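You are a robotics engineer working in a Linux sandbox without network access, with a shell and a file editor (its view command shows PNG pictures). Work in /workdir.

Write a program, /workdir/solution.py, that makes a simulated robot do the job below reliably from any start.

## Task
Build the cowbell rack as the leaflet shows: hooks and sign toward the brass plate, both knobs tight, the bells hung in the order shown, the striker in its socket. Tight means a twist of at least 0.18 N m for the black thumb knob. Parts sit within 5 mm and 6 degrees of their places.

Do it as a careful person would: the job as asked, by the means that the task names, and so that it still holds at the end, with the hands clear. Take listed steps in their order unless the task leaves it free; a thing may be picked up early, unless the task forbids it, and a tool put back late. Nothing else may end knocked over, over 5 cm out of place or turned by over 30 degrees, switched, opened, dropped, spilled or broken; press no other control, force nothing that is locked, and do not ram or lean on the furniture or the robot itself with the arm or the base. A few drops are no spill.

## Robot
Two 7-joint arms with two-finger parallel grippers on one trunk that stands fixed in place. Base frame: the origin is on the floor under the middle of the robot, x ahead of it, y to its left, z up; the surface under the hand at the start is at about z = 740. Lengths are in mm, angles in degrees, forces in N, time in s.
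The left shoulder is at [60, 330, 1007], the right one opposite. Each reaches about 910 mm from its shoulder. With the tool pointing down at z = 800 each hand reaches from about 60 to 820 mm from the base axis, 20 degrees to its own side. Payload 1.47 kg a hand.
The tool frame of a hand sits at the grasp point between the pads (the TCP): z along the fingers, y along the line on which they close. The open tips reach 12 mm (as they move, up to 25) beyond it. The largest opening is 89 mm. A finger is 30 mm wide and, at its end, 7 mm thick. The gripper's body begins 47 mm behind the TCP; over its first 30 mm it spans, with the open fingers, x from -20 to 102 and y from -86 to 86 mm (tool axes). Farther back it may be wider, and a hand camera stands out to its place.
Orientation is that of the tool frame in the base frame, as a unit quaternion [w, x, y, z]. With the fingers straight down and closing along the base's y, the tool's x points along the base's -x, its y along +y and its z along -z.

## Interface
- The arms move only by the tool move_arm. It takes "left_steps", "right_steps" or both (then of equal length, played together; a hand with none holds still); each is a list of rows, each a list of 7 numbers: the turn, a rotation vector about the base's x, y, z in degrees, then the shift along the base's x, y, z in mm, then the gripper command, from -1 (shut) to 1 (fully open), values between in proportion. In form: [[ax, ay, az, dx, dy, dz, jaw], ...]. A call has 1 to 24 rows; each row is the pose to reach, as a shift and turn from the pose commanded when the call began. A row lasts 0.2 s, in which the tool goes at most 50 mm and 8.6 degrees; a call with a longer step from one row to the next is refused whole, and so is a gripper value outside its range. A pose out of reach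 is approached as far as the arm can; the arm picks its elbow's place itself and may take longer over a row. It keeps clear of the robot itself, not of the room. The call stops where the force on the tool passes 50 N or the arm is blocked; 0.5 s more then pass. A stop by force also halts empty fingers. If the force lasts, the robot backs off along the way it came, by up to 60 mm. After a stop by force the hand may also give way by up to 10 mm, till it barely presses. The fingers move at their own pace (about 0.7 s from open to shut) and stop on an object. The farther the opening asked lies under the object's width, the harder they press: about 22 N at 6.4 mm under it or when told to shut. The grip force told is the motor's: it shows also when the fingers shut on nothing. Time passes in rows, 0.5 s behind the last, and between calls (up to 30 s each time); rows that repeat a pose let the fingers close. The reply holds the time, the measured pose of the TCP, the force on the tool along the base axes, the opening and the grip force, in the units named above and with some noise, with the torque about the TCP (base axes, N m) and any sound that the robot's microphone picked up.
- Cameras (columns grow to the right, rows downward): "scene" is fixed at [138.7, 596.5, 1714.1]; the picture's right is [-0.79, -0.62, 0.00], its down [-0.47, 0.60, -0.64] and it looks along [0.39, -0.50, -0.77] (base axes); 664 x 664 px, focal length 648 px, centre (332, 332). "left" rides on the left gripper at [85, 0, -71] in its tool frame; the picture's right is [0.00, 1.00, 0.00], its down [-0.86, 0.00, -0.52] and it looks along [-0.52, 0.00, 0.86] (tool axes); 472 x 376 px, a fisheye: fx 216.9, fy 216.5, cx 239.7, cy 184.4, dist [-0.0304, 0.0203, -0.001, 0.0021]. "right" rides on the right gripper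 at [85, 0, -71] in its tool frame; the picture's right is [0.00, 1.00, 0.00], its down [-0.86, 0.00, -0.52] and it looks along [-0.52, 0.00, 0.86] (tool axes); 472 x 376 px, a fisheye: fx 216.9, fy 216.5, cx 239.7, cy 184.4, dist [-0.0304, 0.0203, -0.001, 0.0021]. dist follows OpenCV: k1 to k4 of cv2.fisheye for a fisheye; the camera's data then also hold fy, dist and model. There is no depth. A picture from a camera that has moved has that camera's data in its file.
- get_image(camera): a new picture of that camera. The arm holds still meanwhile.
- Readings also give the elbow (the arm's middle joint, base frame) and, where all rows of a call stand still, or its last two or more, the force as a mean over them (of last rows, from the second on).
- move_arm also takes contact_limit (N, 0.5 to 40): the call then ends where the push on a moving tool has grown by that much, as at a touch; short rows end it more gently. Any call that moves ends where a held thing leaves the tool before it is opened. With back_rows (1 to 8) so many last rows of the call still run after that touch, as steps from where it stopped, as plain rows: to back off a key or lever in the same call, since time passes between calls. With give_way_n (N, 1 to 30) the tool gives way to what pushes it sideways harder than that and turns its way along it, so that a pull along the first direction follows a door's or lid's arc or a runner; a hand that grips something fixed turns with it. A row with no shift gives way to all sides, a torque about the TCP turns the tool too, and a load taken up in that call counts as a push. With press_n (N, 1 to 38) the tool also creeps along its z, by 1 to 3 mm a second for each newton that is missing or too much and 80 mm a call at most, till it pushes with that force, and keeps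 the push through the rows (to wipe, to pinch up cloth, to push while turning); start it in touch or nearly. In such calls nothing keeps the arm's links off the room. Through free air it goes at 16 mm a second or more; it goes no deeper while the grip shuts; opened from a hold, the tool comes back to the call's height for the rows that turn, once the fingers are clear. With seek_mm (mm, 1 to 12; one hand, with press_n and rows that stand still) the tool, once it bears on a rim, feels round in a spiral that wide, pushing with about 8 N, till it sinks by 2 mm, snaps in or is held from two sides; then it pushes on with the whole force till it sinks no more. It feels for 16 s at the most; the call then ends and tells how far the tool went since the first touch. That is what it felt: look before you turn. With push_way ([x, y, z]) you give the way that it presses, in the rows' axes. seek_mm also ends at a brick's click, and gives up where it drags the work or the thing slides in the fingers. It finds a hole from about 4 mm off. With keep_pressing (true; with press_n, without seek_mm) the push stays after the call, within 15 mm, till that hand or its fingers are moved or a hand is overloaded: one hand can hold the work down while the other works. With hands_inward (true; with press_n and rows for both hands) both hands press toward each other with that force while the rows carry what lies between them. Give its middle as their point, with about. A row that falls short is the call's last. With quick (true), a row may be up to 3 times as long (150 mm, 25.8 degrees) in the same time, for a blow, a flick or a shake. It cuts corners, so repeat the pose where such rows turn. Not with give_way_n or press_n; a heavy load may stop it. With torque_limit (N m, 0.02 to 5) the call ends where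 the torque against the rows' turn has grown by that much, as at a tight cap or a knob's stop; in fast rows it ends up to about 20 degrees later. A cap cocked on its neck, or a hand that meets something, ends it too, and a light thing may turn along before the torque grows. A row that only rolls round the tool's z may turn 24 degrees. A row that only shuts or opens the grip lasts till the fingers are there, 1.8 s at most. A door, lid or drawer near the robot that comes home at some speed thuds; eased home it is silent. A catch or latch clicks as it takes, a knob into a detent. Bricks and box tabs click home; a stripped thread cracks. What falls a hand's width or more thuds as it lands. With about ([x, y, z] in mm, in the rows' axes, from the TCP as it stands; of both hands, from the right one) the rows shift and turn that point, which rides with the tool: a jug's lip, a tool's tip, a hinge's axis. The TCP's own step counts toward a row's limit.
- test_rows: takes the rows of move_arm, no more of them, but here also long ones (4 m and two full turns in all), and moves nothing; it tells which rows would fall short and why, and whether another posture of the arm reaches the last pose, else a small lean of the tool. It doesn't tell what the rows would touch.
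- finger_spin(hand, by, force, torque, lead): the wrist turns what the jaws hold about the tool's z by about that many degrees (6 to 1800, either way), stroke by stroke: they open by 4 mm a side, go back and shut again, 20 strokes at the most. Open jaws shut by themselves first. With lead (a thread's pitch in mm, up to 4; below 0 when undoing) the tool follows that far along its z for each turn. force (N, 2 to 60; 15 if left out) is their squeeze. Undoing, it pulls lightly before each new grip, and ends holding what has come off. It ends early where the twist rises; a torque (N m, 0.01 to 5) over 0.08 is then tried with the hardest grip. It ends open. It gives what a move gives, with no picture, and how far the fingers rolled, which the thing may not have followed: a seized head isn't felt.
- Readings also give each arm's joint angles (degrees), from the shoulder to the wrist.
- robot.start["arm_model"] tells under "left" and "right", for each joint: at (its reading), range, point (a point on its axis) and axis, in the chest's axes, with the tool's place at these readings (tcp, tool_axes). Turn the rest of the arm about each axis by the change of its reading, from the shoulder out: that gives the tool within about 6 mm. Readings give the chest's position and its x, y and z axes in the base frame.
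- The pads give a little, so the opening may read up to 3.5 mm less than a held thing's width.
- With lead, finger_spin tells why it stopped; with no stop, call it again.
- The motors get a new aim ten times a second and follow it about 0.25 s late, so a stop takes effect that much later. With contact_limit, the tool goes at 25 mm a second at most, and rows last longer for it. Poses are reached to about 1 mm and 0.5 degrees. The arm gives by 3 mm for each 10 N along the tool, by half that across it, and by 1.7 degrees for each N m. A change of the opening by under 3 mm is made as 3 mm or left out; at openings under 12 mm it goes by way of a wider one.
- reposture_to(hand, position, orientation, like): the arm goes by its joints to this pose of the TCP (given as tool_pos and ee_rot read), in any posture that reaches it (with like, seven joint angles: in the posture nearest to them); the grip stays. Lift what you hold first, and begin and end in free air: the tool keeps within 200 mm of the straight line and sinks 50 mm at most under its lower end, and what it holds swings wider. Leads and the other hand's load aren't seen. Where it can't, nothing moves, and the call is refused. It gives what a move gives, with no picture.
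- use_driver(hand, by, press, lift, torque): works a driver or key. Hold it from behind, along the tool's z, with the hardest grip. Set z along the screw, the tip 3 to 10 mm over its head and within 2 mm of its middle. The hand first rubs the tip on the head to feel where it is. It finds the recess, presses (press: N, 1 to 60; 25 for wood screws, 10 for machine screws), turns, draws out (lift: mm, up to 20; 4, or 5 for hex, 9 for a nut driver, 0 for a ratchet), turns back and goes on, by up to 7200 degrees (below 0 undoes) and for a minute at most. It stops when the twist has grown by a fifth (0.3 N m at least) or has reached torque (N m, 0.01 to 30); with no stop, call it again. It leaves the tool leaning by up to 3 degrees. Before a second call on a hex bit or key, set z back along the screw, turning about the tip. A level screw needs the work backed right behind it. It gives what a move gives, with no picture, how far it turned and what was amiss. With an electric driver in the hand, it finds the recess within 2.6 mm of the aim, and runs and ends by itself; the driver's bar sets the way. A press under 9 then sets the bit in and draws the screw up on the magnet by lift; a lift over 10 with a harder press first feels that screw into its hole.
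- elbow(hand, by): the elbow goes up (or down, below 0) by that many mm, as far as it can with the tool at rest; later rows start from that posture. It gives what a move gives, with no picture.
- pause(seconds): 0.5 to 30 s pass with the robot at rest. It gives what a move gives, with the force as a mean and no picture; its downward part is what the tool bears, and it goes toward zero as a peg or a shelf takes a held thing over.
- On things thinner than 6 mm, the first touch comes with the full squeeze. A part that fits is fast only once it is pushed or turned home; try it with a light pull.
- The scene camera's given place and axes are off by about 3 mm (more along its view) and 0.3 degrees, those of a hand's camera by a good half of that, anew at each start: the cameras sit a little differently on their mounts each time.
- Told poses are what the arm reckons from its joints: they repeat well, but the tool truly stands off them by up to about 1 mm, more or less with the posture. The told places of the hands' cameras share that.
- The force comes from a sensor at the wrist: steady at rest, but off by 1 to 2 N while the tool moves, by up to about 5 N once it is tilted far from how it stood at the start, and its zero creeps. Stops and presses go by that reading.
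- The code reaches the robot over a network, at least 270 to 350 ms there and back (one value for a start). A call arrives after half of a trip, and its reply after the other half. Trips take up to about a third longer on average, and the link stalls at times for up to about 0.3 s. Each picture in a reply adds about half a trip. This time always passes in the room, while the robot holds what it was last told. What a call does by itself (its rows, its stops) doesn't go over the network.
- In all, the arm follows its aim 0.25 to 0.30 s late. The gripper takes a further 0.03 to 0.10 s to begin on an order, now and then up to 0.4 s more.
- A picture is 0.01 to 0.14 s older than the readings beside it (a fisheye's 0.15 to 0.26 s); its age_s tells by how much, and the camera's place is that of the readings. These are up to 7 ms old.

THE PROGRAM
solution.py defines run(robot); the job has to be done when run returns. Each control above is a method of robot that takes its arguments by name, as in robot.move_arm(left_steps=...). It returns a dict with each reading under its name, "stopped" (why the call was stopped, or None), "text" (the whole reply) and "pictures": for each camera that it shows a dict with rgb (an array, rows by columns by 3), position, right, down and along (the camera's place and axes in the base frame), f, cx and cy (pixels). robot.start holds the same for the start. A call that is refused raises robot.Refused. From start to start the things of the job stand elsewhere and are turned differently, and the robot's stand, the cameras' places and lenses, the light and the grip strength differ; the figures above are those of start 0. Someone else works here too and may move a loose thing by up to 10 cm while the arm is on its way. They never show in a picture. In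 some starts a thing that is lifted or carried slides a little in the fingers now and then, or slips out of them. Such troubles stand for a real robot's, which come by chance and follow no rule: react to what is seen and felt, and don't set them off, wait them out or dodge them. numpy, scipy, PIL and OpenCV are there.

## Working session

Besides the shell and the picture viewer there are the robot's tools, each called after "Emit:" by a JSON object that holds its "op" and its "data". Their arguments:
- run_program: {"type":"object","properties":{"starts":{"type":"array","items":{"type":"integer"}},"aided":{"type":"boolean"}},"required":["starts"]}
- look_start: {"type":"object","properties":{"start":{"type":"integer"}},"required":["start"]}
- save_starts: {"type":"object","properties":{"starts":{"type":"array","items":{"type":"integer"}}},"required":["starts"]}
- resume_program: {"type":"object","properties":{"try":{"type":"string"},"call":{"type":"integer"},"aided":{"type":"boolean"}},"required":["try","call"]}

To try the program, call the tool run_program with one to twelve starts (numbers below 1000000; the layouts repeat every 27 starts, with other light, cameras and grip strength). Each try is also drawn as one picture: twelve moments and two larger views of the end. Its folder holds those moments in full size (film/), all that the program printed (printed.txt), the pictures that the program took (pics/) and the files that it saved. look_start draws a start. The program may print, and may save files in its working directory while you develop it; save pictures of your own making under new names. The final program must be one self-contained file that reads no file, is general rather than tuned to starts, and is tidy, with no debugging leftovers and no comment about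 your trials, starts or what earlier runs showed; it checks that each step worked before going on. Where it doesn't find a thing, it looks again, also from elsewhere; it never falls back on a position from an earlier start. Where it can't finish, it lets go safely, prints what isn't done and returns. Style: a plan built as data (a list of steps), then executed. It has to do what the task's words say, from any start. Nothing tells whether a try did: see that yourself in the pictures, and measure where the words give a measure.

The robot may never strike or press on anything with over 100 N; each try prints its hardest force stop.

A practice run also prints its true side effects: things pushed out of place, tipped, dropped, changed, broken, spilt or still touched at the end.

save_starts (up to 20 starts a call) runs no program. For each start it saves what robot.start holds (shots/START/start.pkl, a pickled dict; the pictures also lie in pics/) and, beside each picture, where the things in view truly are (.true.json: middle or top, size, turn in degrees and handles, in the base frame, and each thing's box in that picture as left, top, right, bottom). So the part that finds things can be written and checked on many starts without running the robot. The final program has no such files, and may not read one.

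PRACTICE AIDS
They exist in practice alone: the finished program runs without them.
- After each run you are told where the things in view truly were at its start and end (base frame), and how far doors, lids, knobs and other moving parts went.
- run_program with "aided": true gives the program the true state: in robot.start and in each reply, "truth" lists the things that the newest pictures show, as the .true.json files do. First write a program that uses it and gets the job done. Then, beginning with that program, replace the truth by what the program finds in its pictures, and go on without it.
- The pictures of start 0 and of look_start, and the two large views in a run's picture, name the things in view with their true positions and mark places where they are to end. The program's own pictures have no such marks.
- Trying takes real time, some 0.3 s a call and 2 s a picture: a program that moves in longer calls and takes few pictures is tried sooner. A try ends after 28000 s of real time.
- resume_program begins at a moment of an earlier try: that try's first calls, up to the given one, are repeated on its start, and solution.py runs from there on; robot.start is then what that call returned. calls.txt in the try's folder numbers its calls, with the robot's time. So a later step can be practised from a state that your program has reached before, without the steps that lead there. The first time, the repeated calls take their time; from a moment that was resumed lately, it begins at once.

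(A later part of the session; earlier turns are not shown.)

```bash
cd /workdir; ls; wc -l src/*; cat src/70_job.py
```

```text
build.py
dev
mock
pics
runs
shots
solution.py
src
start0
v
    29 src/00_head.py
    77 src/10_geometry.py
   262 src/20_shapes.py
   134 src/30_robot.py
   261 src/40_vision.py
   217 src/45_search.py
   281 src/50_planning.py
   130 src/55_sliding.py
   111 src/60_arms.py
   568 src/70_job.py
    51 src/80_plan.py
    27 src/90_run.py
  2148 total
# ---------------------------------------------------------------------------------------------------- the job

# Where each hand looks from at first: x, y to its own side, and the yaw.
SURVEY = ((490, 370, 70), (670, 280, 0), (620, 80, -60), (460, 110, -130))
LARGE = ('base', 'beam', 'leaflet', 'holder')
TWIST = 0.25
PECKS = np.array([(0, 0, 0), *(2.3 * turn(way * UP)[:, 0] for way in (90, 270, 30, 210, 330, 150))])
IN_HOLDER = {'first post': -60, 'second post': 60, 'striker': 0}


class Job:
    """What is known of the things, and the work on them."""

    def __init__(self, robot):
        self.arms, self.scene = Arms(robot), Scene({}, None)
        self.begun, self.built, self.tight, self.doubted = set(), set(), set(), set()
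        self.hold, self.failures = None, 0

    @property
    def things(self):
        """The things' poses, with a held one where the hand has it now."""
        if self.hold:
            self.scene.things[self.hold.name] = self.arms.tool(self.hold.hand) @ inverse(self.hold.grasp.frame)
        return self.scene.things

    @property
    def sure(self):
        """The poses of the things that are not in doubt."""
        return without(self.things, *self.doubted)

    # ------------------------------------------------------------------------------------------------ getting about

    def go(self, hand, goal, opening=FULL_OPENING):
        """Brings a hand to a pose, round everything that is known; the other hand is parked first."""
        other = HANDS[hand == 'left']
        if not self.hold and not self.arms.parked(other):
            self.park(other)
        if self.arms.wound(hand) and not self.hold:
            self.park(hand)
        try:
            self.travel(hand, goal, opening)
        except Trouble:
            if not self.lost():
                self.scene.dead_ends.append((hand, goal))
                self.arms.balked.add(hand)
            raise

    def travel(self, hand, goal, opening):
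        """Empty jaws narrow before the way, or widen after it."""
        if not self.hold and opening < self.arms.jaws[hand] - 1:
            self.arms.set_jaws(hand, opening)
        width = max(round(self.arms.width(hand)), 4)
        self.arms.travel(hand, self.scene.route(hand, self.arms.tool(hand), goal, width, self.hold))
        if not self.hold and opening > self.arms.jaws[hand] + 1:
            self.arms.set_jaws(hand, opening)

    def park(self, hand):
        try:
            self.travel(hand, PARK[hand], FULL_OPENING)
        except Trouble:
            if self.arms.tool(hand)[2, 3] < TABLE + 230:
                raise
            self.arms.balked.add(hand)
        if self.arms.wound(hand):
            self.arms.straighten(hand)

    # ------------------------------------------------------------------------------------------------ looking

    def survey(self):
        """Finds everything on the table; if anything stays in doubt, it looks over the table once more."""
        for hand in HANDS:
            tool = self.arms.tool(hand)
            self.arms.play(hand, [shifted(tool, UP * share * max(1050 - tool[2, 3], 0)) for share in (0.3, 0.7, 1)])
            self.arms.straighten(hand)
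        views = []
        for turned in (0, 30):
            views += self.overview(turned)
            self.identify(views)
            if not self.doubted:
                break

    def overview(self, turned):
        """Pictures of the whole table from high up."""
        views = []
        for hand in HANDS:
            for x, y, yaw in SURVEY:
                tool = pose((x, y * SIDE[hand], 995), tool_axes((yaw + turned) * SIDE[hand]) @ turn((0, 25, 0)))
                self.arms.travel(hand, [stance_of(hand, self.arms.tool(hand)), stance_of(hand, tool)])
                views.append(self.arms.look(hand))
            self.arms.travel(hand, [stance_of(hand, frame) for frame in (self.arms.tool(hand), PARK[hand])])
        return views

    def identify(self, views):
        """Finds the things in the views, the large ones first, and by them how the cameras sit."""
        self.scene.table, self.doubted = table_bounds(views), set(KINDS)
        enough = {name: LIKELY if name == 'leaflet' else SURE - 0.03 for name in KINDS}
        for group in (LARGE, LARGE, KINDS, KINDS):
            for name in [name for name in group if name in self.doubted]:
                self.things[name], score = self.spot(views, name)
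                self.doubted -= {name} if score > enough[name] else set()
            guesses = [Guess(*thing) for thing in without(self.sure, 'leaflet').items()]
            for mount in self.arms.mounts.values():
                mount.forget()
            self.things.update(zip((guess.name for guess in guesses), fit(views, guesses, self.sure, True)))
        self.doubted = {name for name in KINDS if agreement(views, name, self.things[name], self.sure) < enough[name]}

    def spot(self, views, name, care=False):
        """A thing's likeliest pose in the views, and how sure it is: where it belongs, or else anywhere."""
        others, table = without(self.sure, *self.rack(name)), self.scene.table
        berthed = [track(views, Guess(name, berth.frame), others, table) for berth in self.berths(name)]
        best = best_of((None, -1), *berthed)
        return best if best[1] > SURE else best_of(best, search(views, name, others, table, care))

    def rack(self, name):
        """The things that move as one with this thing."""
        rack = {'base', *self.built}
        return rack if name in rack & {step.bearer for step in PLAN} else {name}

    def berths(self, name):
        """The stations in the holder and on the rack that the thing may be in."""
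        berths = [step.station(self.things) for step in PLAN if step.part == name and name in self.begun]
        return berths + [Station(self.nook(name), 45 * UP[None])] if name in IN_HOLDER else berths

    def nook(self, name):
        """A part's pose in the holder."""
        return self.things['holder'] @ pose((IN_HOLDER[name], 0, 12))

    def view_of(self, point, distance, views=(), subject=None, eyes=()):
        """A picture of a point, from another side than the given views and eyes."""
        tools = {hand: self.arms.tool(hand) for hand in ([self.hold.hand] if self.hold else HANDS)}
        eyes = [*eyes, *(view.frame[:3, 3] for view in views)]
        for hand, tool in self.scene.vantages(point, distance, tools, eyes, subject, self.hold)[:4]:
            with suppress(Trouble):
                self.go(hand, tool)
                return [self.arms.look(hand)]
        return []

    def find(self, name):
        """Finds a thing that is not where it was thought to be: near there first, then all over the table."""
        middle, (depth, width) = self.scene.table.mean(0), np.ptp(self.scene.table, axis=0)
        sweep = [(*(middle + (x * depth, y * width)), TABLE) for y in (0.36, 0.12, -0.12, -0.36) for x in (-0.3, 0)]
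        views, kind = [], KINDS[name]
        point = carry(self.things[name], kind.shape.core) * (1, 1, 0) + (TABLE + 30) * UP
        for stage in range(4):
            for _ in range(2):
                views += self.view_of(point, 280 if stage == 0 else 200, views, name)
            for spot in sweep if stage == 2 else ():
                views += self.view_of(np.array(spot), 330)
            self.follow_holder(views)
            frame, score = self.spot(views, name, True) if views else (self.things[name], 0)
            point, close_up = carry(frame, kind.shape.core), stage in (1, 3)
            if score > (SURE, SURE - 0.05, SURE - 0.05, LIKELY)[stage] and (close_up or not kind.leans(frame)):
                alike = [frame, *(frame @ double for double in kind.doubles)]
                return self.settle(name, min(alike, key=lambda option: gap(option, self.things[name])[1]))
        raise Trouble(f'the {name} is not to be found', 3)

    def follow_holder(self, views):
        """Finds the holder anew, with what stands in it, if the views show that it has been pushed."""
        things, old, holder = self.sure, self.things['holder'], KINDS['holder']
        if colours_met(views, 'holder', old, things)[2] > 0.3 and agreement(views, 'holder', old, things) < LIKELY:
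            held = [name for name in IN_HOLDER if name in things and gap(things[name], self.nook(name))[0] < 10]
            frame, score = search(views, 'holder', without(things, 'holder', *held), self.scene.table, False)
            if score > SURE - 0.03 and gap(frame, old)[0] < 110:
                self.things['holder'] = holder.twin_near(frame, old)
                self.things.update({name: self.things['holder'] @ inverse(old) @ things[name] for name in held})

    def settle(self, name, frame):
        """Notes a thing's new pose."""
        change = frame @ inverse(self.things[name])
        self.things.update({part: change @ self.things[part] for part in self.rack(name)})
        self.doubted.discard(name)

    def measure(self, views, name, freedom=RESTING, least=LIKELY):
        """Measures a thing that should be near its known pose."""
        frame, score = track(views, Guess(name, self.things[name], freedom), self.things, self.scene.table)
        if score < least:
            self.doubted.add(name)
            raise Trouble(f'the {name} is not where it was')
        self.settle(name, frame)

    def measure_hold(self, step=None):
        """Measures how the held thing sits in the fingers and, in the same picture, the thing that is to bear it."""
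        name, hand, grasp = self.hold.name, self.hold.hand, self.hold.grasp
        views, tool, things = [self.arms.look(hand)], self.arms.tool(hand), self.things
        across = tool[:3, 1]
        down = unit(across * across[2] - UP)
        anchor = pose(carry(things[name], grasp.pinch.centre), np.c_[np.cross(across, down), across, down])
        guesses = [Guess(name, things[name], PINCHED[name], anchor)]
        found = [track_held(views, guesses[0], things, self.scene.table)]
        if step:
            posts = tuple((post, inverse(things[step.bearer]) @ things[post]) for post in step.studs)
            guesses.append(Guess(step.bearer, things[step.bearer], LEVEL, riders=posts))
            found.append(track(views, guesses[1], things, self.scene.table))
            in_sight = edges_met(views, step.bearer, things[step.bearer], things)[1] > 100
            if in_sight and found[1][1] < LIKELY - 0.05 and not self.failures:
                self.doubted.add('base')
                raise Trouble(f'the {step.bearer} is not where it was')
        guesses = [replace(guess, frame=frame) for guess, (frame, score) in zip(guesses, found) if score > LIKELY - 0.1]
        for guess, frame in zip(guesses, fit(views, guesses, things, True, 3) if guesses else ()):
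            if guess.name == name:
                self.hold.grasp = replace(grasp, frame=inverse(frame) @ tool, room=-1)
            else:
                self.settle(guess.name, frame)

    # ------------------------------------------------------------------------------------------------ handling

    def plan(self, name, targets):
        """The station that a thing is at, and the first leg of its way to the targets."""
        frame, kind = self.things[name], KINDS[name]
        berths = [berth for berth in self.berths(name) if gap(kind.twin_near(frame, berth.frame), berth.frame)[0] < 15]
        source = replace(berths[0], frame=frame) if berths else Station(frame, 30 * UP[None])
        return source, self.scene.carry_plan(name, source, targets, self.hold, 25.0 * self.failures)

    def take(self, name, targets):
        """Picks a thing up with a grasp that suits its way to the targets."""
        self.doubted.add(name)
        try:
            source, leg = self.plan(name, targets)
        except Trouble:
            if self.failures > 1 and min(self.scene.efforts(name, targets[0])) < np.inf:
                self.nudge(name)
            raise
        self.doubted.remove(name)
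        hand, grasp, pinch = leg.hand, leg.grasp, leg.grasp.pinch
        self.things[name] = leg.start
        self.go(hand, backed(leg.start @ grasp.frame, grasp.back), pinch.opening)
        views = [self.arms.look(hand)]
        if colours_met(views, name, leg.start, self.things)[2] > 0.12:
            self.measure(views, name, least=LIKELY - 0.1 * min(self.failures, 3))
        distance, angle = gap(self.things[name], leg.start)
        if distance > 8 or angle > 12:
            raise Trouble(f'the {name} has moved')
        tool = self.things[name] @ grasp.frame
        self.arms.move(hand, backed(tool, grasp.back))
        if self.arms.feel(hand, tool, 5) < 3:
            self.arms.set_jaws(hand, 0)
            if source.spun and pinch.holds(self.arms.width(hand)):
                tool = self.unscrew(name, hand, pinch)
        if not pinch.holds(self.arms.width(hand)):
            self.doubted.add(name)
            self.let_go(hand, grasp)
            raise Trouble(f'the fingers missed the {name}')
        self.hold = Hold(name, hand, grasp)
        for shift in source.way:
            self.arms.move(hand, shifted(tool, shift))
        if source.spun and agreement([self.arms.look(hand)], 'beam', self.things['beam'], self.things) < LIKELY:
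            self.arms.feel(hand, tool, 6)
            self.let_go(hand, grasp)
            raise Trouble(f'the beam comes up with the {name}', 3)
        self.measure_hold()

    def nudge(self, name):
        """Pushes a part that no hand can take toward the open table, and backs out the way it came."""
        hand, stops = shove(self.scene, name)
        self.go(hand, stops[0], 0)
        way_back = []
        for last, stop in zip(stops, stops[1:]):
            way_back.insert(0, last)
            if self.arms.feel(hand, stop, 8) > 4:
                break
        if len(way_back) == 3:
            self.things[name] = shifted(self.things[name], (self.arms.tool(hand) - stops[2])[:3, 3])
        for stop in way_back:
            self.arms.move(hand, stop)

    def unscrew(self, name, hand, pinch):
        """Spins a knob off its thread, with no pull that would lift the post, and grips it; gives the tool's pose."""
        self.tight.discard(name)
        at = self.arms.tool(hand)[:3, 3]
        for rise in (3, 6):
            self.arms.spin(hand, -1400)
            self.arms.set_jaws(hand, pinch.opening)
            self.arms.move(hand, pose(at + rise * UP, self.arms.tool(hand)[:3, :3]))
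        self.arms.set_jaws(hand, 0)
        return self.arms.tool(hand)

    def let_go(self, hand, grasp):
        self.scene.things, self.hold = self.things, None
        self.arms.set_jaws(hand, grasp.pinch.opening)
        self.arms.move(hand, backed(self.arms.tool(hand), grasp.back))

    def put(self, targets, step=None):
        """Carries the held thing on and leaves it; tells whether that was at a target."""
        name, hand = self.hold.name, self.hold.hand
        leg = self.plan(name, targets)[1]
        step, way = step if leg.target in targets else None, leg.target.way
        self.go(hand, shifted(leg.end, way[-1]) @ self.hold.grasp.frame)
        frame = self.line_up(leg, step)
        tool, grasp = frame @ self.hold.grasp.frame, self.hold.grasp
        near = len(way) == 1 or self.arms.feel(hand, shifted(tool, way[0]), 3) < 2
        if not (near and getattr(self, step.fixing if step else 'stand')(hand, tool, step)):
            for shift in way if near else way[1:]:
                self.arms.move(hand, shifted(tool, shift))
            raise Trouble(f'the {name} does not go into its place')
        self.let_go(hand, grasp)
        self.things[name] = frame
        if not step:
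            self.measure([self.arms.look(hand)], name)
        return leg.target in targets

    def line_up(self, leg, step):
        """Brings the held thing to the outer end of the way to its place, by sight; gives its pose in that place.

        After failures the aim is set off a little, each time another way.
        """
        name, hand, frame = self.hold.name, self.hold.hand, leg.end
        aside = turn(137 * self.failures * UP)[0] * np.clip(0.5 * self.failures - 0.5, 0, 1.5)
        for _ in range(3):
            self.measure_hold(step)
            if step:
                frame = shifted(KINDS[name].twin_near(step.station(self.things).frame, frame), aside)
            hover = shifted(frame, leg.target.way[-1]) @ self.hold.grasp.frame
            distance, angle = gap(hover, self.arms.tool(hand))
            if distance > 12 or angle > 6 or (leg.target.spun and not self.hold.grasp.centred):
                raise Trouble(f'the {name} has slid in the fingers')
            self.arms.move(hand, hover)
            if distance < 3 and angle < 1.5:
                break
        return frame

    def lower(self, hand, tool, beyond, limit):
        """Lowers the hand to a touch, at most so far beyond a pose; tells how far above that pose it is then."""
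        self.arms.feel(hand, shifted(tool, -beyond * UP), limit)
        return self.arms.tool(hand)[2, 3] - tool[2, 3]

    def stand(self, hand, tool, _):
        return self.lower(hand, tool, 3, 3) < 4

    def hang(self, hand, tool, _):
        return self.lower(hand, tool, 0, 3) < 4

    def seat(self, hand, tool, step):
        if self.lower(hand, tool, 4, 6) > step.depth - 4:
            self.arms.seek(hand, 10)
        return self.arms.tool(hand)[2, 3] - tool[2, 3] < min(step.depth - 4, 8)

    def slot(self, hand, tool, step):
        """Seats the sign and rubs it lengthwise, so that an end that rests on the slot's wall drops in."""
        if not self.seat(hand, tool, step):
            return False
        seated, along = self.arms.tool(hand), self.things[step.part][:3, 0]
        if seated[2, 3] > tool[2, 3] + 1:
            self.arms.play(hand, [shifted(seated, 2.5 * side * along - 1.5 * UP) for side in (1, 1, 1, -1, -1, -1, 0)])
        return True

    def thread(self, hand, tool, step):
        """Lowers the beam over both studs, trying a little to each side while the wrist feels an end stay on top."""
        unloaded, height = self.arms.torque(hand), step.depth - 3
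        for aside in PECKS @ self.things[step.part][:3, :3].T:
            if aside.any():
                lifted, height = shifted(self.arms.tool(hand), 3.5 * UP), height - 0.5
                self.arms.play(hand, [lifted, *2 * [shifted(tool, aside + (lifted - tool)[2, 3] * UP)]])
            while (self.lower(hand, shifted(tool, aside), -height, 3) < height + 2
                   and length(self.arms.torque(hand) - unloaded) < 0.12):
                height -= 4
                if height < step.depth - 13:
                    return self.lower(hand, shifted(tool, aside / 2), 4, 6) < 5
        return False

    def screw(self, hand, tool, step):
        """Sets a knob over its stud, feeling for that if the knob stays high, and spins it tight."""
        if self.lower(hand, tool, 0, 4) > step.depth - 1:
            self.arms.seek(hand, 6)
        if self.arms.tool(hand)[2, 3] - tool[2, 3] > step.depth:
            return False
        for _ in range(5):
            stopped = self.arms.spin(hand, 1080, lead=1.0, torque=TWIST)
            if 'torque asked for' in stopped:
                self.tight.add(step.part)
            if step.part in self.tight or 'nothing' in stopped:
                break
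        return True

    # ------------------------------------------------------------------------------------------------ the steps

    def persist(self, work):
        """Repeats a piece of work until it tells that it is done, mending what goes wrong."""
        self.failures = 0
        for _ in range(30):
            try:
                if self.hold and 'base' in self.doubted:
                    self.move_aside(self.hold.name, carry(self.things['base'], ring(260, 130, 50)))
                for name in KINDS:
                    if name in self.doubted and not self.hold:
                        self.find(name)
                if work():
                    return
            except Trouble as trouble:
                print('Setback:', trouble)
                self.failures += trouble.weight
                self.recover()
                if self.failures > 7:
                    raise
        raise Trouble('the work makes no headway')

    def lost(self):
        """Whether the hand has lost what it held."""
        return self.hold and not self.hold.grasp.pinch.holds(self.arms.width(self.hold.hand))

    def recover(self):
        hold = self.hold
        if self.lost():
            self.scene.things, self.hold = self.things, None
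            self.things[hold.name] = shifted(self.things[hold.name], (TABLE - self.things[hold.name][2, 3]) * UP)
            self.doubted.add(hold.name)

    def bring(self, name, targets, step=None):
        if not self.hold:
            self.take(name, targets)
        return self.put(targets, step)

    def misfit(self, step):
        """How far a part is from its place, as a share of what is allowed."""
        goal, kind = step.station(self.things).frame, KINDS[step.part]
        frame = kind.twin_near(self.things[step.part], goal)
        tilt = angle_between(frame[:3, 2], goal[:3, 2]) if kind.folds == ROUND else gap(frame, goal)[1]
        apart = carry(frame, kind.shape.core) - carry(goal, kind.shape.core)
        return max(length(apart) / 4, tilt / 5, abs(apart[2]) / 2.5)

    def rack_ends(self):
        """Places from which the rack shows end on."""
        return carry(self.things['base'], [(-250, 0, 350), (250, 0, 350)])

    def bears_out(self, step, views):
        """Whether the views show a part in its place; if so, it is measured together with what bears it."""
        things, found = self.things, []
        for start in (things[step.part], *(step.station(things).frame @ snag for snag in step.snags)):
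            guesses = [Guess(step.part, start, SEATED), Guess(step.bearer, things[step.bearer], LEVEL)]
            frames = fit(views, guesses, things, reach=3)
            found.append((frames, agreement(views, step.part, frames[0], things) - 0.04 * bool(found)))
        (frame, bearer), score = best_of(*found)
        if score < SURE - 0.05:
            return False
        self.settle(step.bearer, bearer)
        self.settle(step.part, frame)
        return self.misfit(step) < 1

    def inspect(self, step, views):
        """Tells whether a part is in its place, from as many sides as it takes."""
        point = carry(self.things[step.part], KINDS[step.part].shape.middle)
        for _ in range(2):
            views = views + self.view_of(point, 170, views, step.part, self.rack_ends())
            if len(views) > 1 and self.bears_out(step, views[-2:]):
                return True
        self.measure(views, step.part, LOOSE)
        return self.misfit(step) < 1

    def build(self, step):
        """Puts a part in its place, unless it is seen to be there."""
        views = []

        def work():
            fast = step.fixing != 'screw' or step.part in self.tight
            if step.part in self.begun and fast and not self.hold and self.misfit(step) < 4:
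                seen, views[:] = views[:], []
                if self.inspect(step, seen):
                    return True
            self.begun.add(step.part)
            views.clear()
            if self.bring(step.part, [step.station(self.things)], step):
                views.append(self.arms.look(min(HANDS, key=self.arms.parked)))

        self.built.discard(step.part)
        self.persist(work)
        frame, core = self.things[step.part], KINDS[step.part].shape.core
        upright = turn(swing(frame[:3, 2], UP)) @ frame[:3, :3]
        x, y, _ = carry(frame, core) - upright @ core
        self.things[step.part] = pose((x, y, step.station(self.things).frame[2, 3]), upright)
        self.built.add(step.part)

    def review(self):
        """Looks over what is built, and mends what has been upset, unless other parts rest on it."""
        views, built = [], [step for step in PLAN if step.part in self.built]
        for x in (-70, 70):
            views += self.view_of(carry(self.things['base'], (x, -15, 140)), 260, views, eyes=self.rack_ends())
        with suppress(Trouble):
            self.measure(views, 'base')
        for step in built:
            laden = any(step.part in (other.bearer, *other.studs) for other in built)
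            if not laden and not self.bears_out(step, views):
                self.build(step)

    def move_aside(self, name, keep_out):
        targets = self.scene.relays(name, keep_out)
        if not targets:
            raise Trouble(f'there is no room for the {name}')
        while not self.bring(name, targets):
            pass

    def draw_base_near(self):
        """Slides the base toward the robot if the hands cannot reach all of the rack, and makes room for that."""
        self.persist(lambda: True)
        if buildable(self.scene, self.things['base']):
            return
        way, shape = slide_goal(self.scene), KINDS['base'].shape
        swept = np.vstack([carry(frame, ring(210, 77, 50)) for frame in way])
        boxes = (way[:, None] @ shape.boxes[0], shape.boxes[1])

        def work():
            for name in [self.hold.name] if self.hold else (step.part for step in PLAN):
                if self.hold or clearance(boxes, boxes_of([(KINDS[name].shape, self.things[name])])).min() < 10:
                    return self.move_aside(name, swept)
            return buildable(self.scene, self.things['base']) or self.pull(way[-1])

        self.persist(work)

    def shadow(self):
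        """Points round the room that the rack takes up or shuts off."""
        around = carry(self.things['base'], ring(230, 130, 50))
        return np.vstack([around, around + (500, 0, 0)])

    def set_aside(self, name):
        self.built.discard(name)
        self.persist(lambda: self.move_aside(name, self.shadow()) or True)
        self.begun.discard(name)

    def fetch_early(self):
        """Moves the parts that the rack would shut in to where they stay within reach."""
        for name in list(hemmed_in(self.scene)):
            self.set_aside(name)

    def trapped(self, name):
        """Whether a part lies in or by the rack, where no hand can take it."""
        with suppress(Trouble):
            self.plan(name, self.scene.relays(name, self.shadow()))
            return False
        core = carry(inverse(self.things['base']) @ self.things[name], KINDS[name].shape.core)
        return inside(PLATE_BOUNDS, core) > -150

    def dig_out(self, name):
        """Takes the rack down, last part first, until a trapped part can be got at, and sets that aside."""
        self.persist(lambda: True)
        if self.trapped(name):
            for step in reversed(PLAN):
                if step.part in self.built and step.fixing != 'seat' and self.trapped(name):
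                    self.set_aside(step.part)
            self.set_aside(name)

    def withdraw(self):
        """Puts down what is still held, and takes the hands out of the way."""
        with suppress(Trouble):
            if self.hold:
                self.put(self.scene.relays(self.hold.name))
        with suppress(Trouble):
            self.recover()
            if self.hold:
                tool = self.arms.tool(self.hold.hand)
                self.arms.feel(self.hold.hand, shifted(tool, (TABLE - tool[2, 3]) * UP), 3)
                self.let_go(self.hold.hand, self.hold.grasp)
        for hand in HANDS:
            with suppress(Trouble):
                self.park(hand)

    def pull(self, goal):
        hand, first, last = stroke(self.scene, goal)
        before = self.things['base']
        self.go(hand, shifted(first, 45 * UP), 0)
        self.measure([self.arms.look(hand)], 'base')
        if gap(before, self.things['base'])[0] > 2.5:
            return
        self.doubted.add('base')
        if self.arms.feel(hand, first, 5) < 3:
            self.arms.feel(hand, last, 25, 2.5)
        pull = self.arms.tool(hand)[:3, 3] - first[:3, 3]
        self.arms.move(hand, shifted(self.arms.tool(hand), -5 * unit(pull)))
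        self.arms.move(hand, shifted(self.arms.tool(hand), 45 * UP))
        ends = np.eye(2)[int(carry(inverse(before), first[:3, 3])[0] > 0)]
        self.things['base'] = pulled(before, *ends * max(length(pull) - 5, 0), 0)
```

```bash
cd /workdir; cat src/80_plan.py src/90_run.py; cat /tmp/a.txt /tmp/b.txt 2>/dev/null | head -40
```

```text
# ---------------------------------------------------------------------------------------------------- the plan

@dataclass(eq=False)
class Step:
    """A part and its place on the part that bears it.

    The part comes free when it has risen by `depth`; it comes in from `ahead` of its place or, with `aside`, from
    the robot's side, where it does not hide the place. `fixing` names the work that puts it there, `studs`
    the posts that it has to meet, and `snags` the poses near its place in which it can stick.
    """
    part: str
    bearer: str
    place: tuple
    fixing: str
    depth: float
    ahead: float = 0.0
    aside: float = 0.0
    studs: tuple = ()
    snags: tuple = ()

    def station(self, things):
        frame = things[self.bearer] @ pose(self.place)
        if self.studs and set(self.studs) <= set(things):
            a, b = (carry(things[post], (0, 0, POST_HEIGHT + 20)) for post in self.studs)
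            if length((a + b) / 2 - frame[:3, 3] - 20 * UP) < 8:
                frame = standing(*(a + b)[:2] / 2, frame[2, 3], bearing((b - a) * np.sign((b - a) @ frame[:3, 0])))
        way = [UP * (self.depth + (0 if self.ahead else 17))]
        if self.ahead or self.aside:
            way.append(way[0] - (self.ahead + self.aside * np.sign(frame[0, 1])) * frame[:3, 1])
        return Station(frame, np.array(way), spun=self.fixing == 'screw')


def hanging(bell, hook):
    top = KINDS[bell].shape.corners[:, 2].max()
    return Step(bell, 'beam', (HOOKS_X[hook], -37, 15.5 - top), 'hang', 13, ahead=42)


PROPPED = tuple(pose((3.6 * end, 0, 4.5), turn((0, -3.7 * end, 0))) for end in (-1, 1))
PLAN = [
    Step('first post', 'base', (-POST_X, POST_Y, PLATE), 'seat', 30),
    Step('second post', 'base', (POST_X, POST_Y, PLATE), 'seat', 30),
    Step('beam', 'base', (0, POST_Y, PLATE + POST_HEIGHT), 'thread', 27, aside=65, studs=('first post', 'second post')),
    Step('first knob', 'beam', (-POST_X, 0, BEAM_HEIGHT), 'screw', 8),
    Step('second knob', 'beam', (POST_X, 0, BEAM_HEIGHT), 'screw', 8),
    Step('sign', 'beam', (0, 0, BEAM_HEIGHT), 'slot', 9, aside=38, snags=PROPPED),
    hanging('red bell', 0),
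    hanging('yellow bell', 1),
    hanging('green bell', 2),
    hanging('white bell', 3),
    Step('striker', 'base', (*STRIKER_AT, PLATE), 'seat', 28),
]
def carry_out(job):
    """Works through the plan. A step that fails gets a second chance, once the rack has been seen to."""
    failed = set()
    while job.built != {step.part for step in PLAN}:
        step = next(step for step in PLAN if step.part not in job.built)
        try:
            job.build(step)
        except Trouble:
            if step in failed:
                raise
            failed.add(step)
            job.withdraw()
            job.review()
            job.dig_out(step.part)


def run(robot):
    job = Job(robot)
    try:
        job.survey()
        job.draw_base_near()
        job.fetch_early()
        carry_out(job)
        job.review()
    except Trouble as trouble:
        print('Not done:', ', '.join(step.part for step in PLAN if step.part not in job.built), '-', trouble)
    job.withdraw()
0 white bell 1.0 [107.  19.] to beam 5
1 second knob 0.0 [142. -10.] to beam 58
1 sign 0.0 [-96.  19.] to beam 13
1 striker 0.1 [-79.   3.] to red bell 8
11 sign 0.0 [68. 25.] to beam 14
11 green bell -0.1 [  17. -117.] never 18
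12 second knob 0.0 [ 6. 45.] to beam 7
12 sign 0.0 [-423.  -42.] never 18
12 red bell -0.1 [  71. -102.] never 10
13 second knob 0.0 [134.  52.] to beam 12
14 striker 0.1 [-4. 38.] to beam 27
15 green bell 1.0 [168.  88.] never 6
15 striker 0.1 [-143.  -42.] to red bell 16
16 second knob 0.0 [-5. 19.] to beam 7
16 red bell -0.1 [-25. 128.] to beam 7
17 first knob 0.0 [-194.   82.] never 30
17 yellow bell -0.1 [ 26. -96.] never 20
17 striker 0.1 [-13. -81.] never 30
18 second knob 0.0 [205.  41.] to beam 31
18 sign 0.0 [95. 22.] to beam 9
18 white bell -0.1 [ -5. -87.] never 15
18 striker 0.1 [92. 22.] to beam 27
19 second knob 0.0 [126. 101.] to beam 7
19 sign 0.0 [-17.  26.] to beam 11
19 red bell -0.1 [-36. 197.] never 9
19 striker 0.1 [-167.  120.] to beam 23
```

```bash
cd /workdir; cat src/60_arms.py; grep -n "def finger_spin" -A45 dev/mock.py; cat dev/t_undo.py; cat /tmp/a.txt /tmp/b.txt | wc -l
```

```text
# ---------------------------------------------------------------------------------------------------- the arms

class Arms:
    """The robot, moved by poses of its tools. `aims` are the commanded poses, from which the rows count."""

    def __init__(self, robot):
        self.robot, self.readings = robot, robot.start
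        self.aims = {hand: self.tool(hand) for hand in HANDS}
        self.jaws = dict.fromkeys(HANDS, FULL_OPENING)
        self.mounts = {hand: Mount() for hand in HANDS}
        self.balked = set()

    def call(self, arm, control, **arguments):
        """Works a control of an arm, and tells why it stopped early, if it did."""
        try:
            self.readings = getattr(self.robot, control)(**arguments)
        except self.robot.Refused as refusal:
            raise Trouble(f'{control} was refused: {refusal}') from None
        self.aims[arm] = self.tool(arm)
        return self.readings['stopped'] or ''

    def tool(self, hand):
        w, x, y, z = self.readings[f'{hand}_ee_rot']
        return pose(self.readings[f'{hand}_tool_pos'], Rotation.from_quat((x, y, z, w)).as_matrix())

    def width(self, hand):
        return self.readings[f'{hand}_grip_width']

    def torque(self, hand):
        return np.array(self.readings[f'{hand}_torque'])

    def parked(self, hand):
        return max(gap(self.tool(hand), PARK[hand])) < 5

    def look(self, hand):
        picture = self.robot.get_image(camera=hand)['pictures'][hand]
        return View(picture, self.mounts[hand], [(fingers(round(self.width(hand))), self.tool(hand), 1.0)])

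    def play(self, hand, tools, **options):
        """One call that takes the tool through the poses and lets it come to rest."""
        aim, tools = self.aims[hand], np.array([*tools, tools[-1]])
        rows = np.c_[turn_of(tools[:, :3, :3] @ aim[:3, :3].T), tools[:, :3, 3] - aim[:3, 3],
                     np.full(len(tools), min(2 * self.jaws[hand] / FULL_OPENING - 1, 1))]
        stopped = self.call(hand, 'move_arm', **{f'{hand}_steps': rows.tolist()}, **options)
        if 'left the tool' in stopped:
            raise Trouble(f'a part slipped out of the {hand} hand')
        if not stopped and 'press_n' not in options:
            self.aims[hand] = tools[-1]
        return stopped

    def way(self, hand, goal):
        """The tool's stance and its change on the shortest way to a pose."""
        start = stance_of(hand, self.tool(hand))
        change = stance_of(hand, goal) - start
        change[3] = wrap(change[3])
        return start, change

    def move(self, hand, goal):
        """Moves straight through free air, setting off and arriving softly, and corrects what it misses by."""
        distance, angle = gap(self.aims[hand], goal)
        for _ in range(3 if distance > 0.3 or angle > 0.1 else 0):
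            start, change = self.way(hand, goal)
            count = 1 + int(max(length(change[:3]) / 28, (abs(change[3]) + length(change[4:])) / 5))
            shares = (1 - np.cos(np.arange(1, count + 1) * np.pi / count)) / 2
            if self.play(hand, tools_at(start + shares[:, None] * change)):
                raise Trouble(f'the {hand} arm was stopped on its way', 3)
            distance, angle = gap(self.tool(hand), goal)
            arrived = distance < 1.6 and angle < 0.7
            self.aims[hand] = between(goal, self.tool(hand), 0.3 if arrived else 1)
            if arrived:
                break
        if distance > 5 or angle > 3:
            raise Trouble(f'the {hand} arm fell short')

    def travel(self, hand, stances):
        for start, end in zip(stances, stances[1:]):
            change = end - start
            count = 1 + int(max(length(change[:3]) / 560, (abs(change[3]) + length(change[4:])) / 98))
            for stance in np.linspace(start, end, count + 1)[1:]:
                self.move(hand, tools_at(stance))

    def feel(self, hand, goal, limit, stride=4.0):
        """Moves slowly toward a pose until the tool meets so many newtons; tells how far it stays from it."""
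        start, change = self.way(hand, goal)
        count = min(1 + int(length(change[:3]) / stride), 23)
        self.play(hand, tools_at(np.linspace(start, start + change, count + 1)[1:]), contact_limit=limit)
        return gap(self.tool(hand), goal)[0]

    def seek(self, hand, force):
        """Presses down and feels round for a hole."""
        self.play(hand, [self.tool(hand)], press_n=force, seek_mm=6, push_way=[0, 0, -1])

    def spin(self, hand, degrees, **options):
        """Turns the held knob along its thread."""
        return self.call(hand, 'finger_spin', hand=hand, by=degrees, force=20, **options)

    def set_jaws(self, hand, opening):
        self.jaws[hand] = opening
        self.play(hand, [self.tool(hand)])

    def straighten(self, hand):
        """Takes the arm, which is high up and free, to its parking pose with the elbow up and nothing wound."""
        x, y, z, w = Rotation.from_matrix(PARK[hand][:3, :3]).as_quat()
        self.call(hand, 'reposture_to', hand=hand, position=PARK[hand][:3, 3].tolist(), orientation=[w, x, y, z],
                  like=[-24, -35, 0, 130, 0, 85, -24])
        self.balked.discard(hand)

    def wound(self, hand):
        """Whether the arm has drifted far from its plain posture, or has balked at a way."""
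        joints = self.readings[f'{hand}_joint angles']
        return hand in self.balked or max(abs(joints[0]), 20 - joints[1], abs(joints[2]), abs(joints[4])) > 100
49:    def finger_spin(s,hand,**k):
50-        if k['by']<0:
51-            n=s.held[0] if s.held else s.last;s.last=n;s.held=None;s.w[hand]=42;s.T[n][2,3]+=3;return s.reply(None)
52-        n=s.held[0];s.held=None;s.w[hand]=42;dz=928-s.T[n][2,3];s.T[n][2,3]+=dz;s.tool[hand][2,3]+=dz;s.t+=150
53-        return s.reply('the twist at the wrist rose to the torque asked for')
54-    def floor(s,n):
55-        F=s.T[n];low=carry(F,KINDS[n].shape.corners)[:,2].min();p=carry(inverse(s.T['base']),carry(F,KINDS[n].shape.core))
56-        if 'bell' in n and low>800: return 1
57-        if low>880 and n in('beam','sign','first knob','second knob'): return low-{'beam':910,'sign':928}.get(n,934)
58-        return low-(759.6 if inside(PLATE_BOUNDS,p)>0 else 740)
59-    def move_arm(s,left_steps=None,right_steps=None,**o):
60-        h='left' if left_steps else 'right';R=np.array(left_steps or right_steps);assert len(R)<=24,len(R);s.t+=.2*len(R)+.8
61-        Q=turn(np.vstack([[0,0,0],R[:,:3]]));assert length(np.diff(np.vstack([[0,0,0],R[:,3:6]]),axis=0)).max()<=50 and length(turn_of(Q[1:]@Q[:-1].transpose(0,2,1))).max()<=8.6,'long row'
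62-        T0=s.tool[h].copy();want=(R[-1,6]+1)*44.45;stop=None
63-        for r in R:
64-            old=s.tool[h];s.tool[h]=pose(T0[:3,3]+r[3:6],turn(r[:3])@T0[:3,:3]);P=Postures(h,s.tool[h][None])
65-            if P.span[0]>648 or abs(P.roll[0])>170: W.log('MOCK out of reach',P.span,P.roll)
66-            if s.held and s.held[1]==h:
67-                n=s.held[0];s.T[n]=s.tool[h]@s.held[2];f=s.floor(n)
68-                if f<0 and o.get('contact_limit'): s.tool[h][2,3]-=f;s.T[n][2,3]-=f;stop='the force on the tool changed';break
69-                if n==s.drop and s.T[n][2,3]>830 and (s.at is None or abs(carry(inverse(s.T['base']),s.T[n][:3,3])[0])<190):
70-                    s.drop=None;s.held=None;s.w[h]=0;k=KINDS[n]
71-                    for _ in range(200):
72-                        F=standing(*(s.T[n][:2,3]+s.rng.normal(size=2)*70),740,s.rng.uniform(0,360))@k.rests[s.rest]
73-                        if s.at is not None: F=s.T['base']@standing(*(s.at+s.rng.normal(size=2)*10),19.6,s.rng.uniform(0,360))@k.rests[s.rest]
74-                        if inside(s.tb,F[:3,3])>60 and clearance(((shifted(F,4*UP)@k.shape.boxes[0])[None],k.shape.boxes[1]),boxes_of([(KINDS[m].shape,f) for m,f in without(s.T,n).items()]))[0]>3: break
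75-                    s.T[n]=F;return s.reply('the held thing left the tool')
76-            if s.w[h]<3 and o.get('contact_limit')==25:
77-                B=s.T['base'];d=(s.tool[h]-old)[:3,3]@B[:3,1]*-np.sign(B[0,1])*.9;s.T['base']=pulled(B,*((d,0) if carry(inverse(B),old[:3,3])[0]<0 else (0,d)),0)
78-            elif s.w[h]<3 and o.get('contact_limit')==8 and any(clearance(P.boxes(gripper(0)),boxes_of([(KINDS[m].shape,f)]))[0]<0 for m,f in s.T.items() if KINDS[m].pinches):
79-                m=min((m for m in s.T if KINDS[m].pinches),key=lambda m:clearance(P.boxes(gripper(0)),boxes_of([(KINDS[m].shape,s.T[m])]))[0])
80-                s.T[m]=shifted(s.T[m],(s.tool[h]-old)[:3,3]*(1,1,0));s.T[m]=settle(KINDS[m],s.T[m],s.T['base'])
81-            else:
82-                c=clearance(P.boxes(gripper(max(4,round(s.w[h])))),boxes_of([(KINDS[m].shape,f) for m,f in without(s.T,s.held and s.held[0]).items()]))[0]
83-                if c<-3.5: W.log('MOCK collision',round(c,1),s.tool[h][:3,3])
84-        if s.held and s.held[1]==h:
85-            if want>s.w[h]:
86-                n=s.held[0];s.held=None;s.w[h]=want
87-                if carry(s.T[n],KINDS[n].shape.corners)[:,2].min()<745: s.T[n]=settle(KINDS[n],s.T[n],s.T['base'])
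88-        elif want<1 and s.w[h]>3:
89-            s.w[h]=0
90-            for n,F in s.T.items():
91-                for p in KINDS[n].pinches:
92-                    c=carry(inverse(s.tool[h])@F,p.centre)
93-                    if abs(c[0])<14 and abs(c[1])<9 and -5<c[2]<25 and not s.held and ((abs(F[:3,2]@s.tool[h][:3,1])>.75)==(p.axis==2) if KINDS[n].folds>2 else abs(F[:3,p.axis]@s.tool[h][:3,1])>.9):
94-                        y=s.tool[h][:3,1];ax=F[:3,p.axis] if KINDS[n].folds<=2 or p.axis==2 else unit(y-F[:3,2]*(y@F[:3,2]));C=pose(carry(F,p.centre));F=C@pose(axes=turn(swing(ax*np.sign(ax@y),y)))@inverse(C)@F
import time
from data import *
for a in sys.argv[1:]:
    n=int(a)
    for name,T,tb,ok in pickle.load(open(f'/workdir/v/drop{n}.pkl','rb')):
        if ok=='ok' or name in('beam','first post','second post'): continue
        k=KINDS[name];i=[s.part for s in PLAN].index(name);t=time.time();res='never'
        p0=carry(inverse(T['base']),carry(T[name],k.shape.core)).round()
        around=carry(T['base'],ring(230,130,50))
        for j in [x for x in (6,2) if x<i]:
            sc=Scene(without(T,*[s.part for s in PLAN[j:i]]),tb)
            try: sc.carry_plan(name,Station(T[name],30*UP[None]),sc.relays(name,around));res='to '+PLAN[j].part;break
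            except Trouble: pass
        print(n,name,round(T[name][2,2],1),p0[:2],res,round(time.time()-t),flush=True)
26
```

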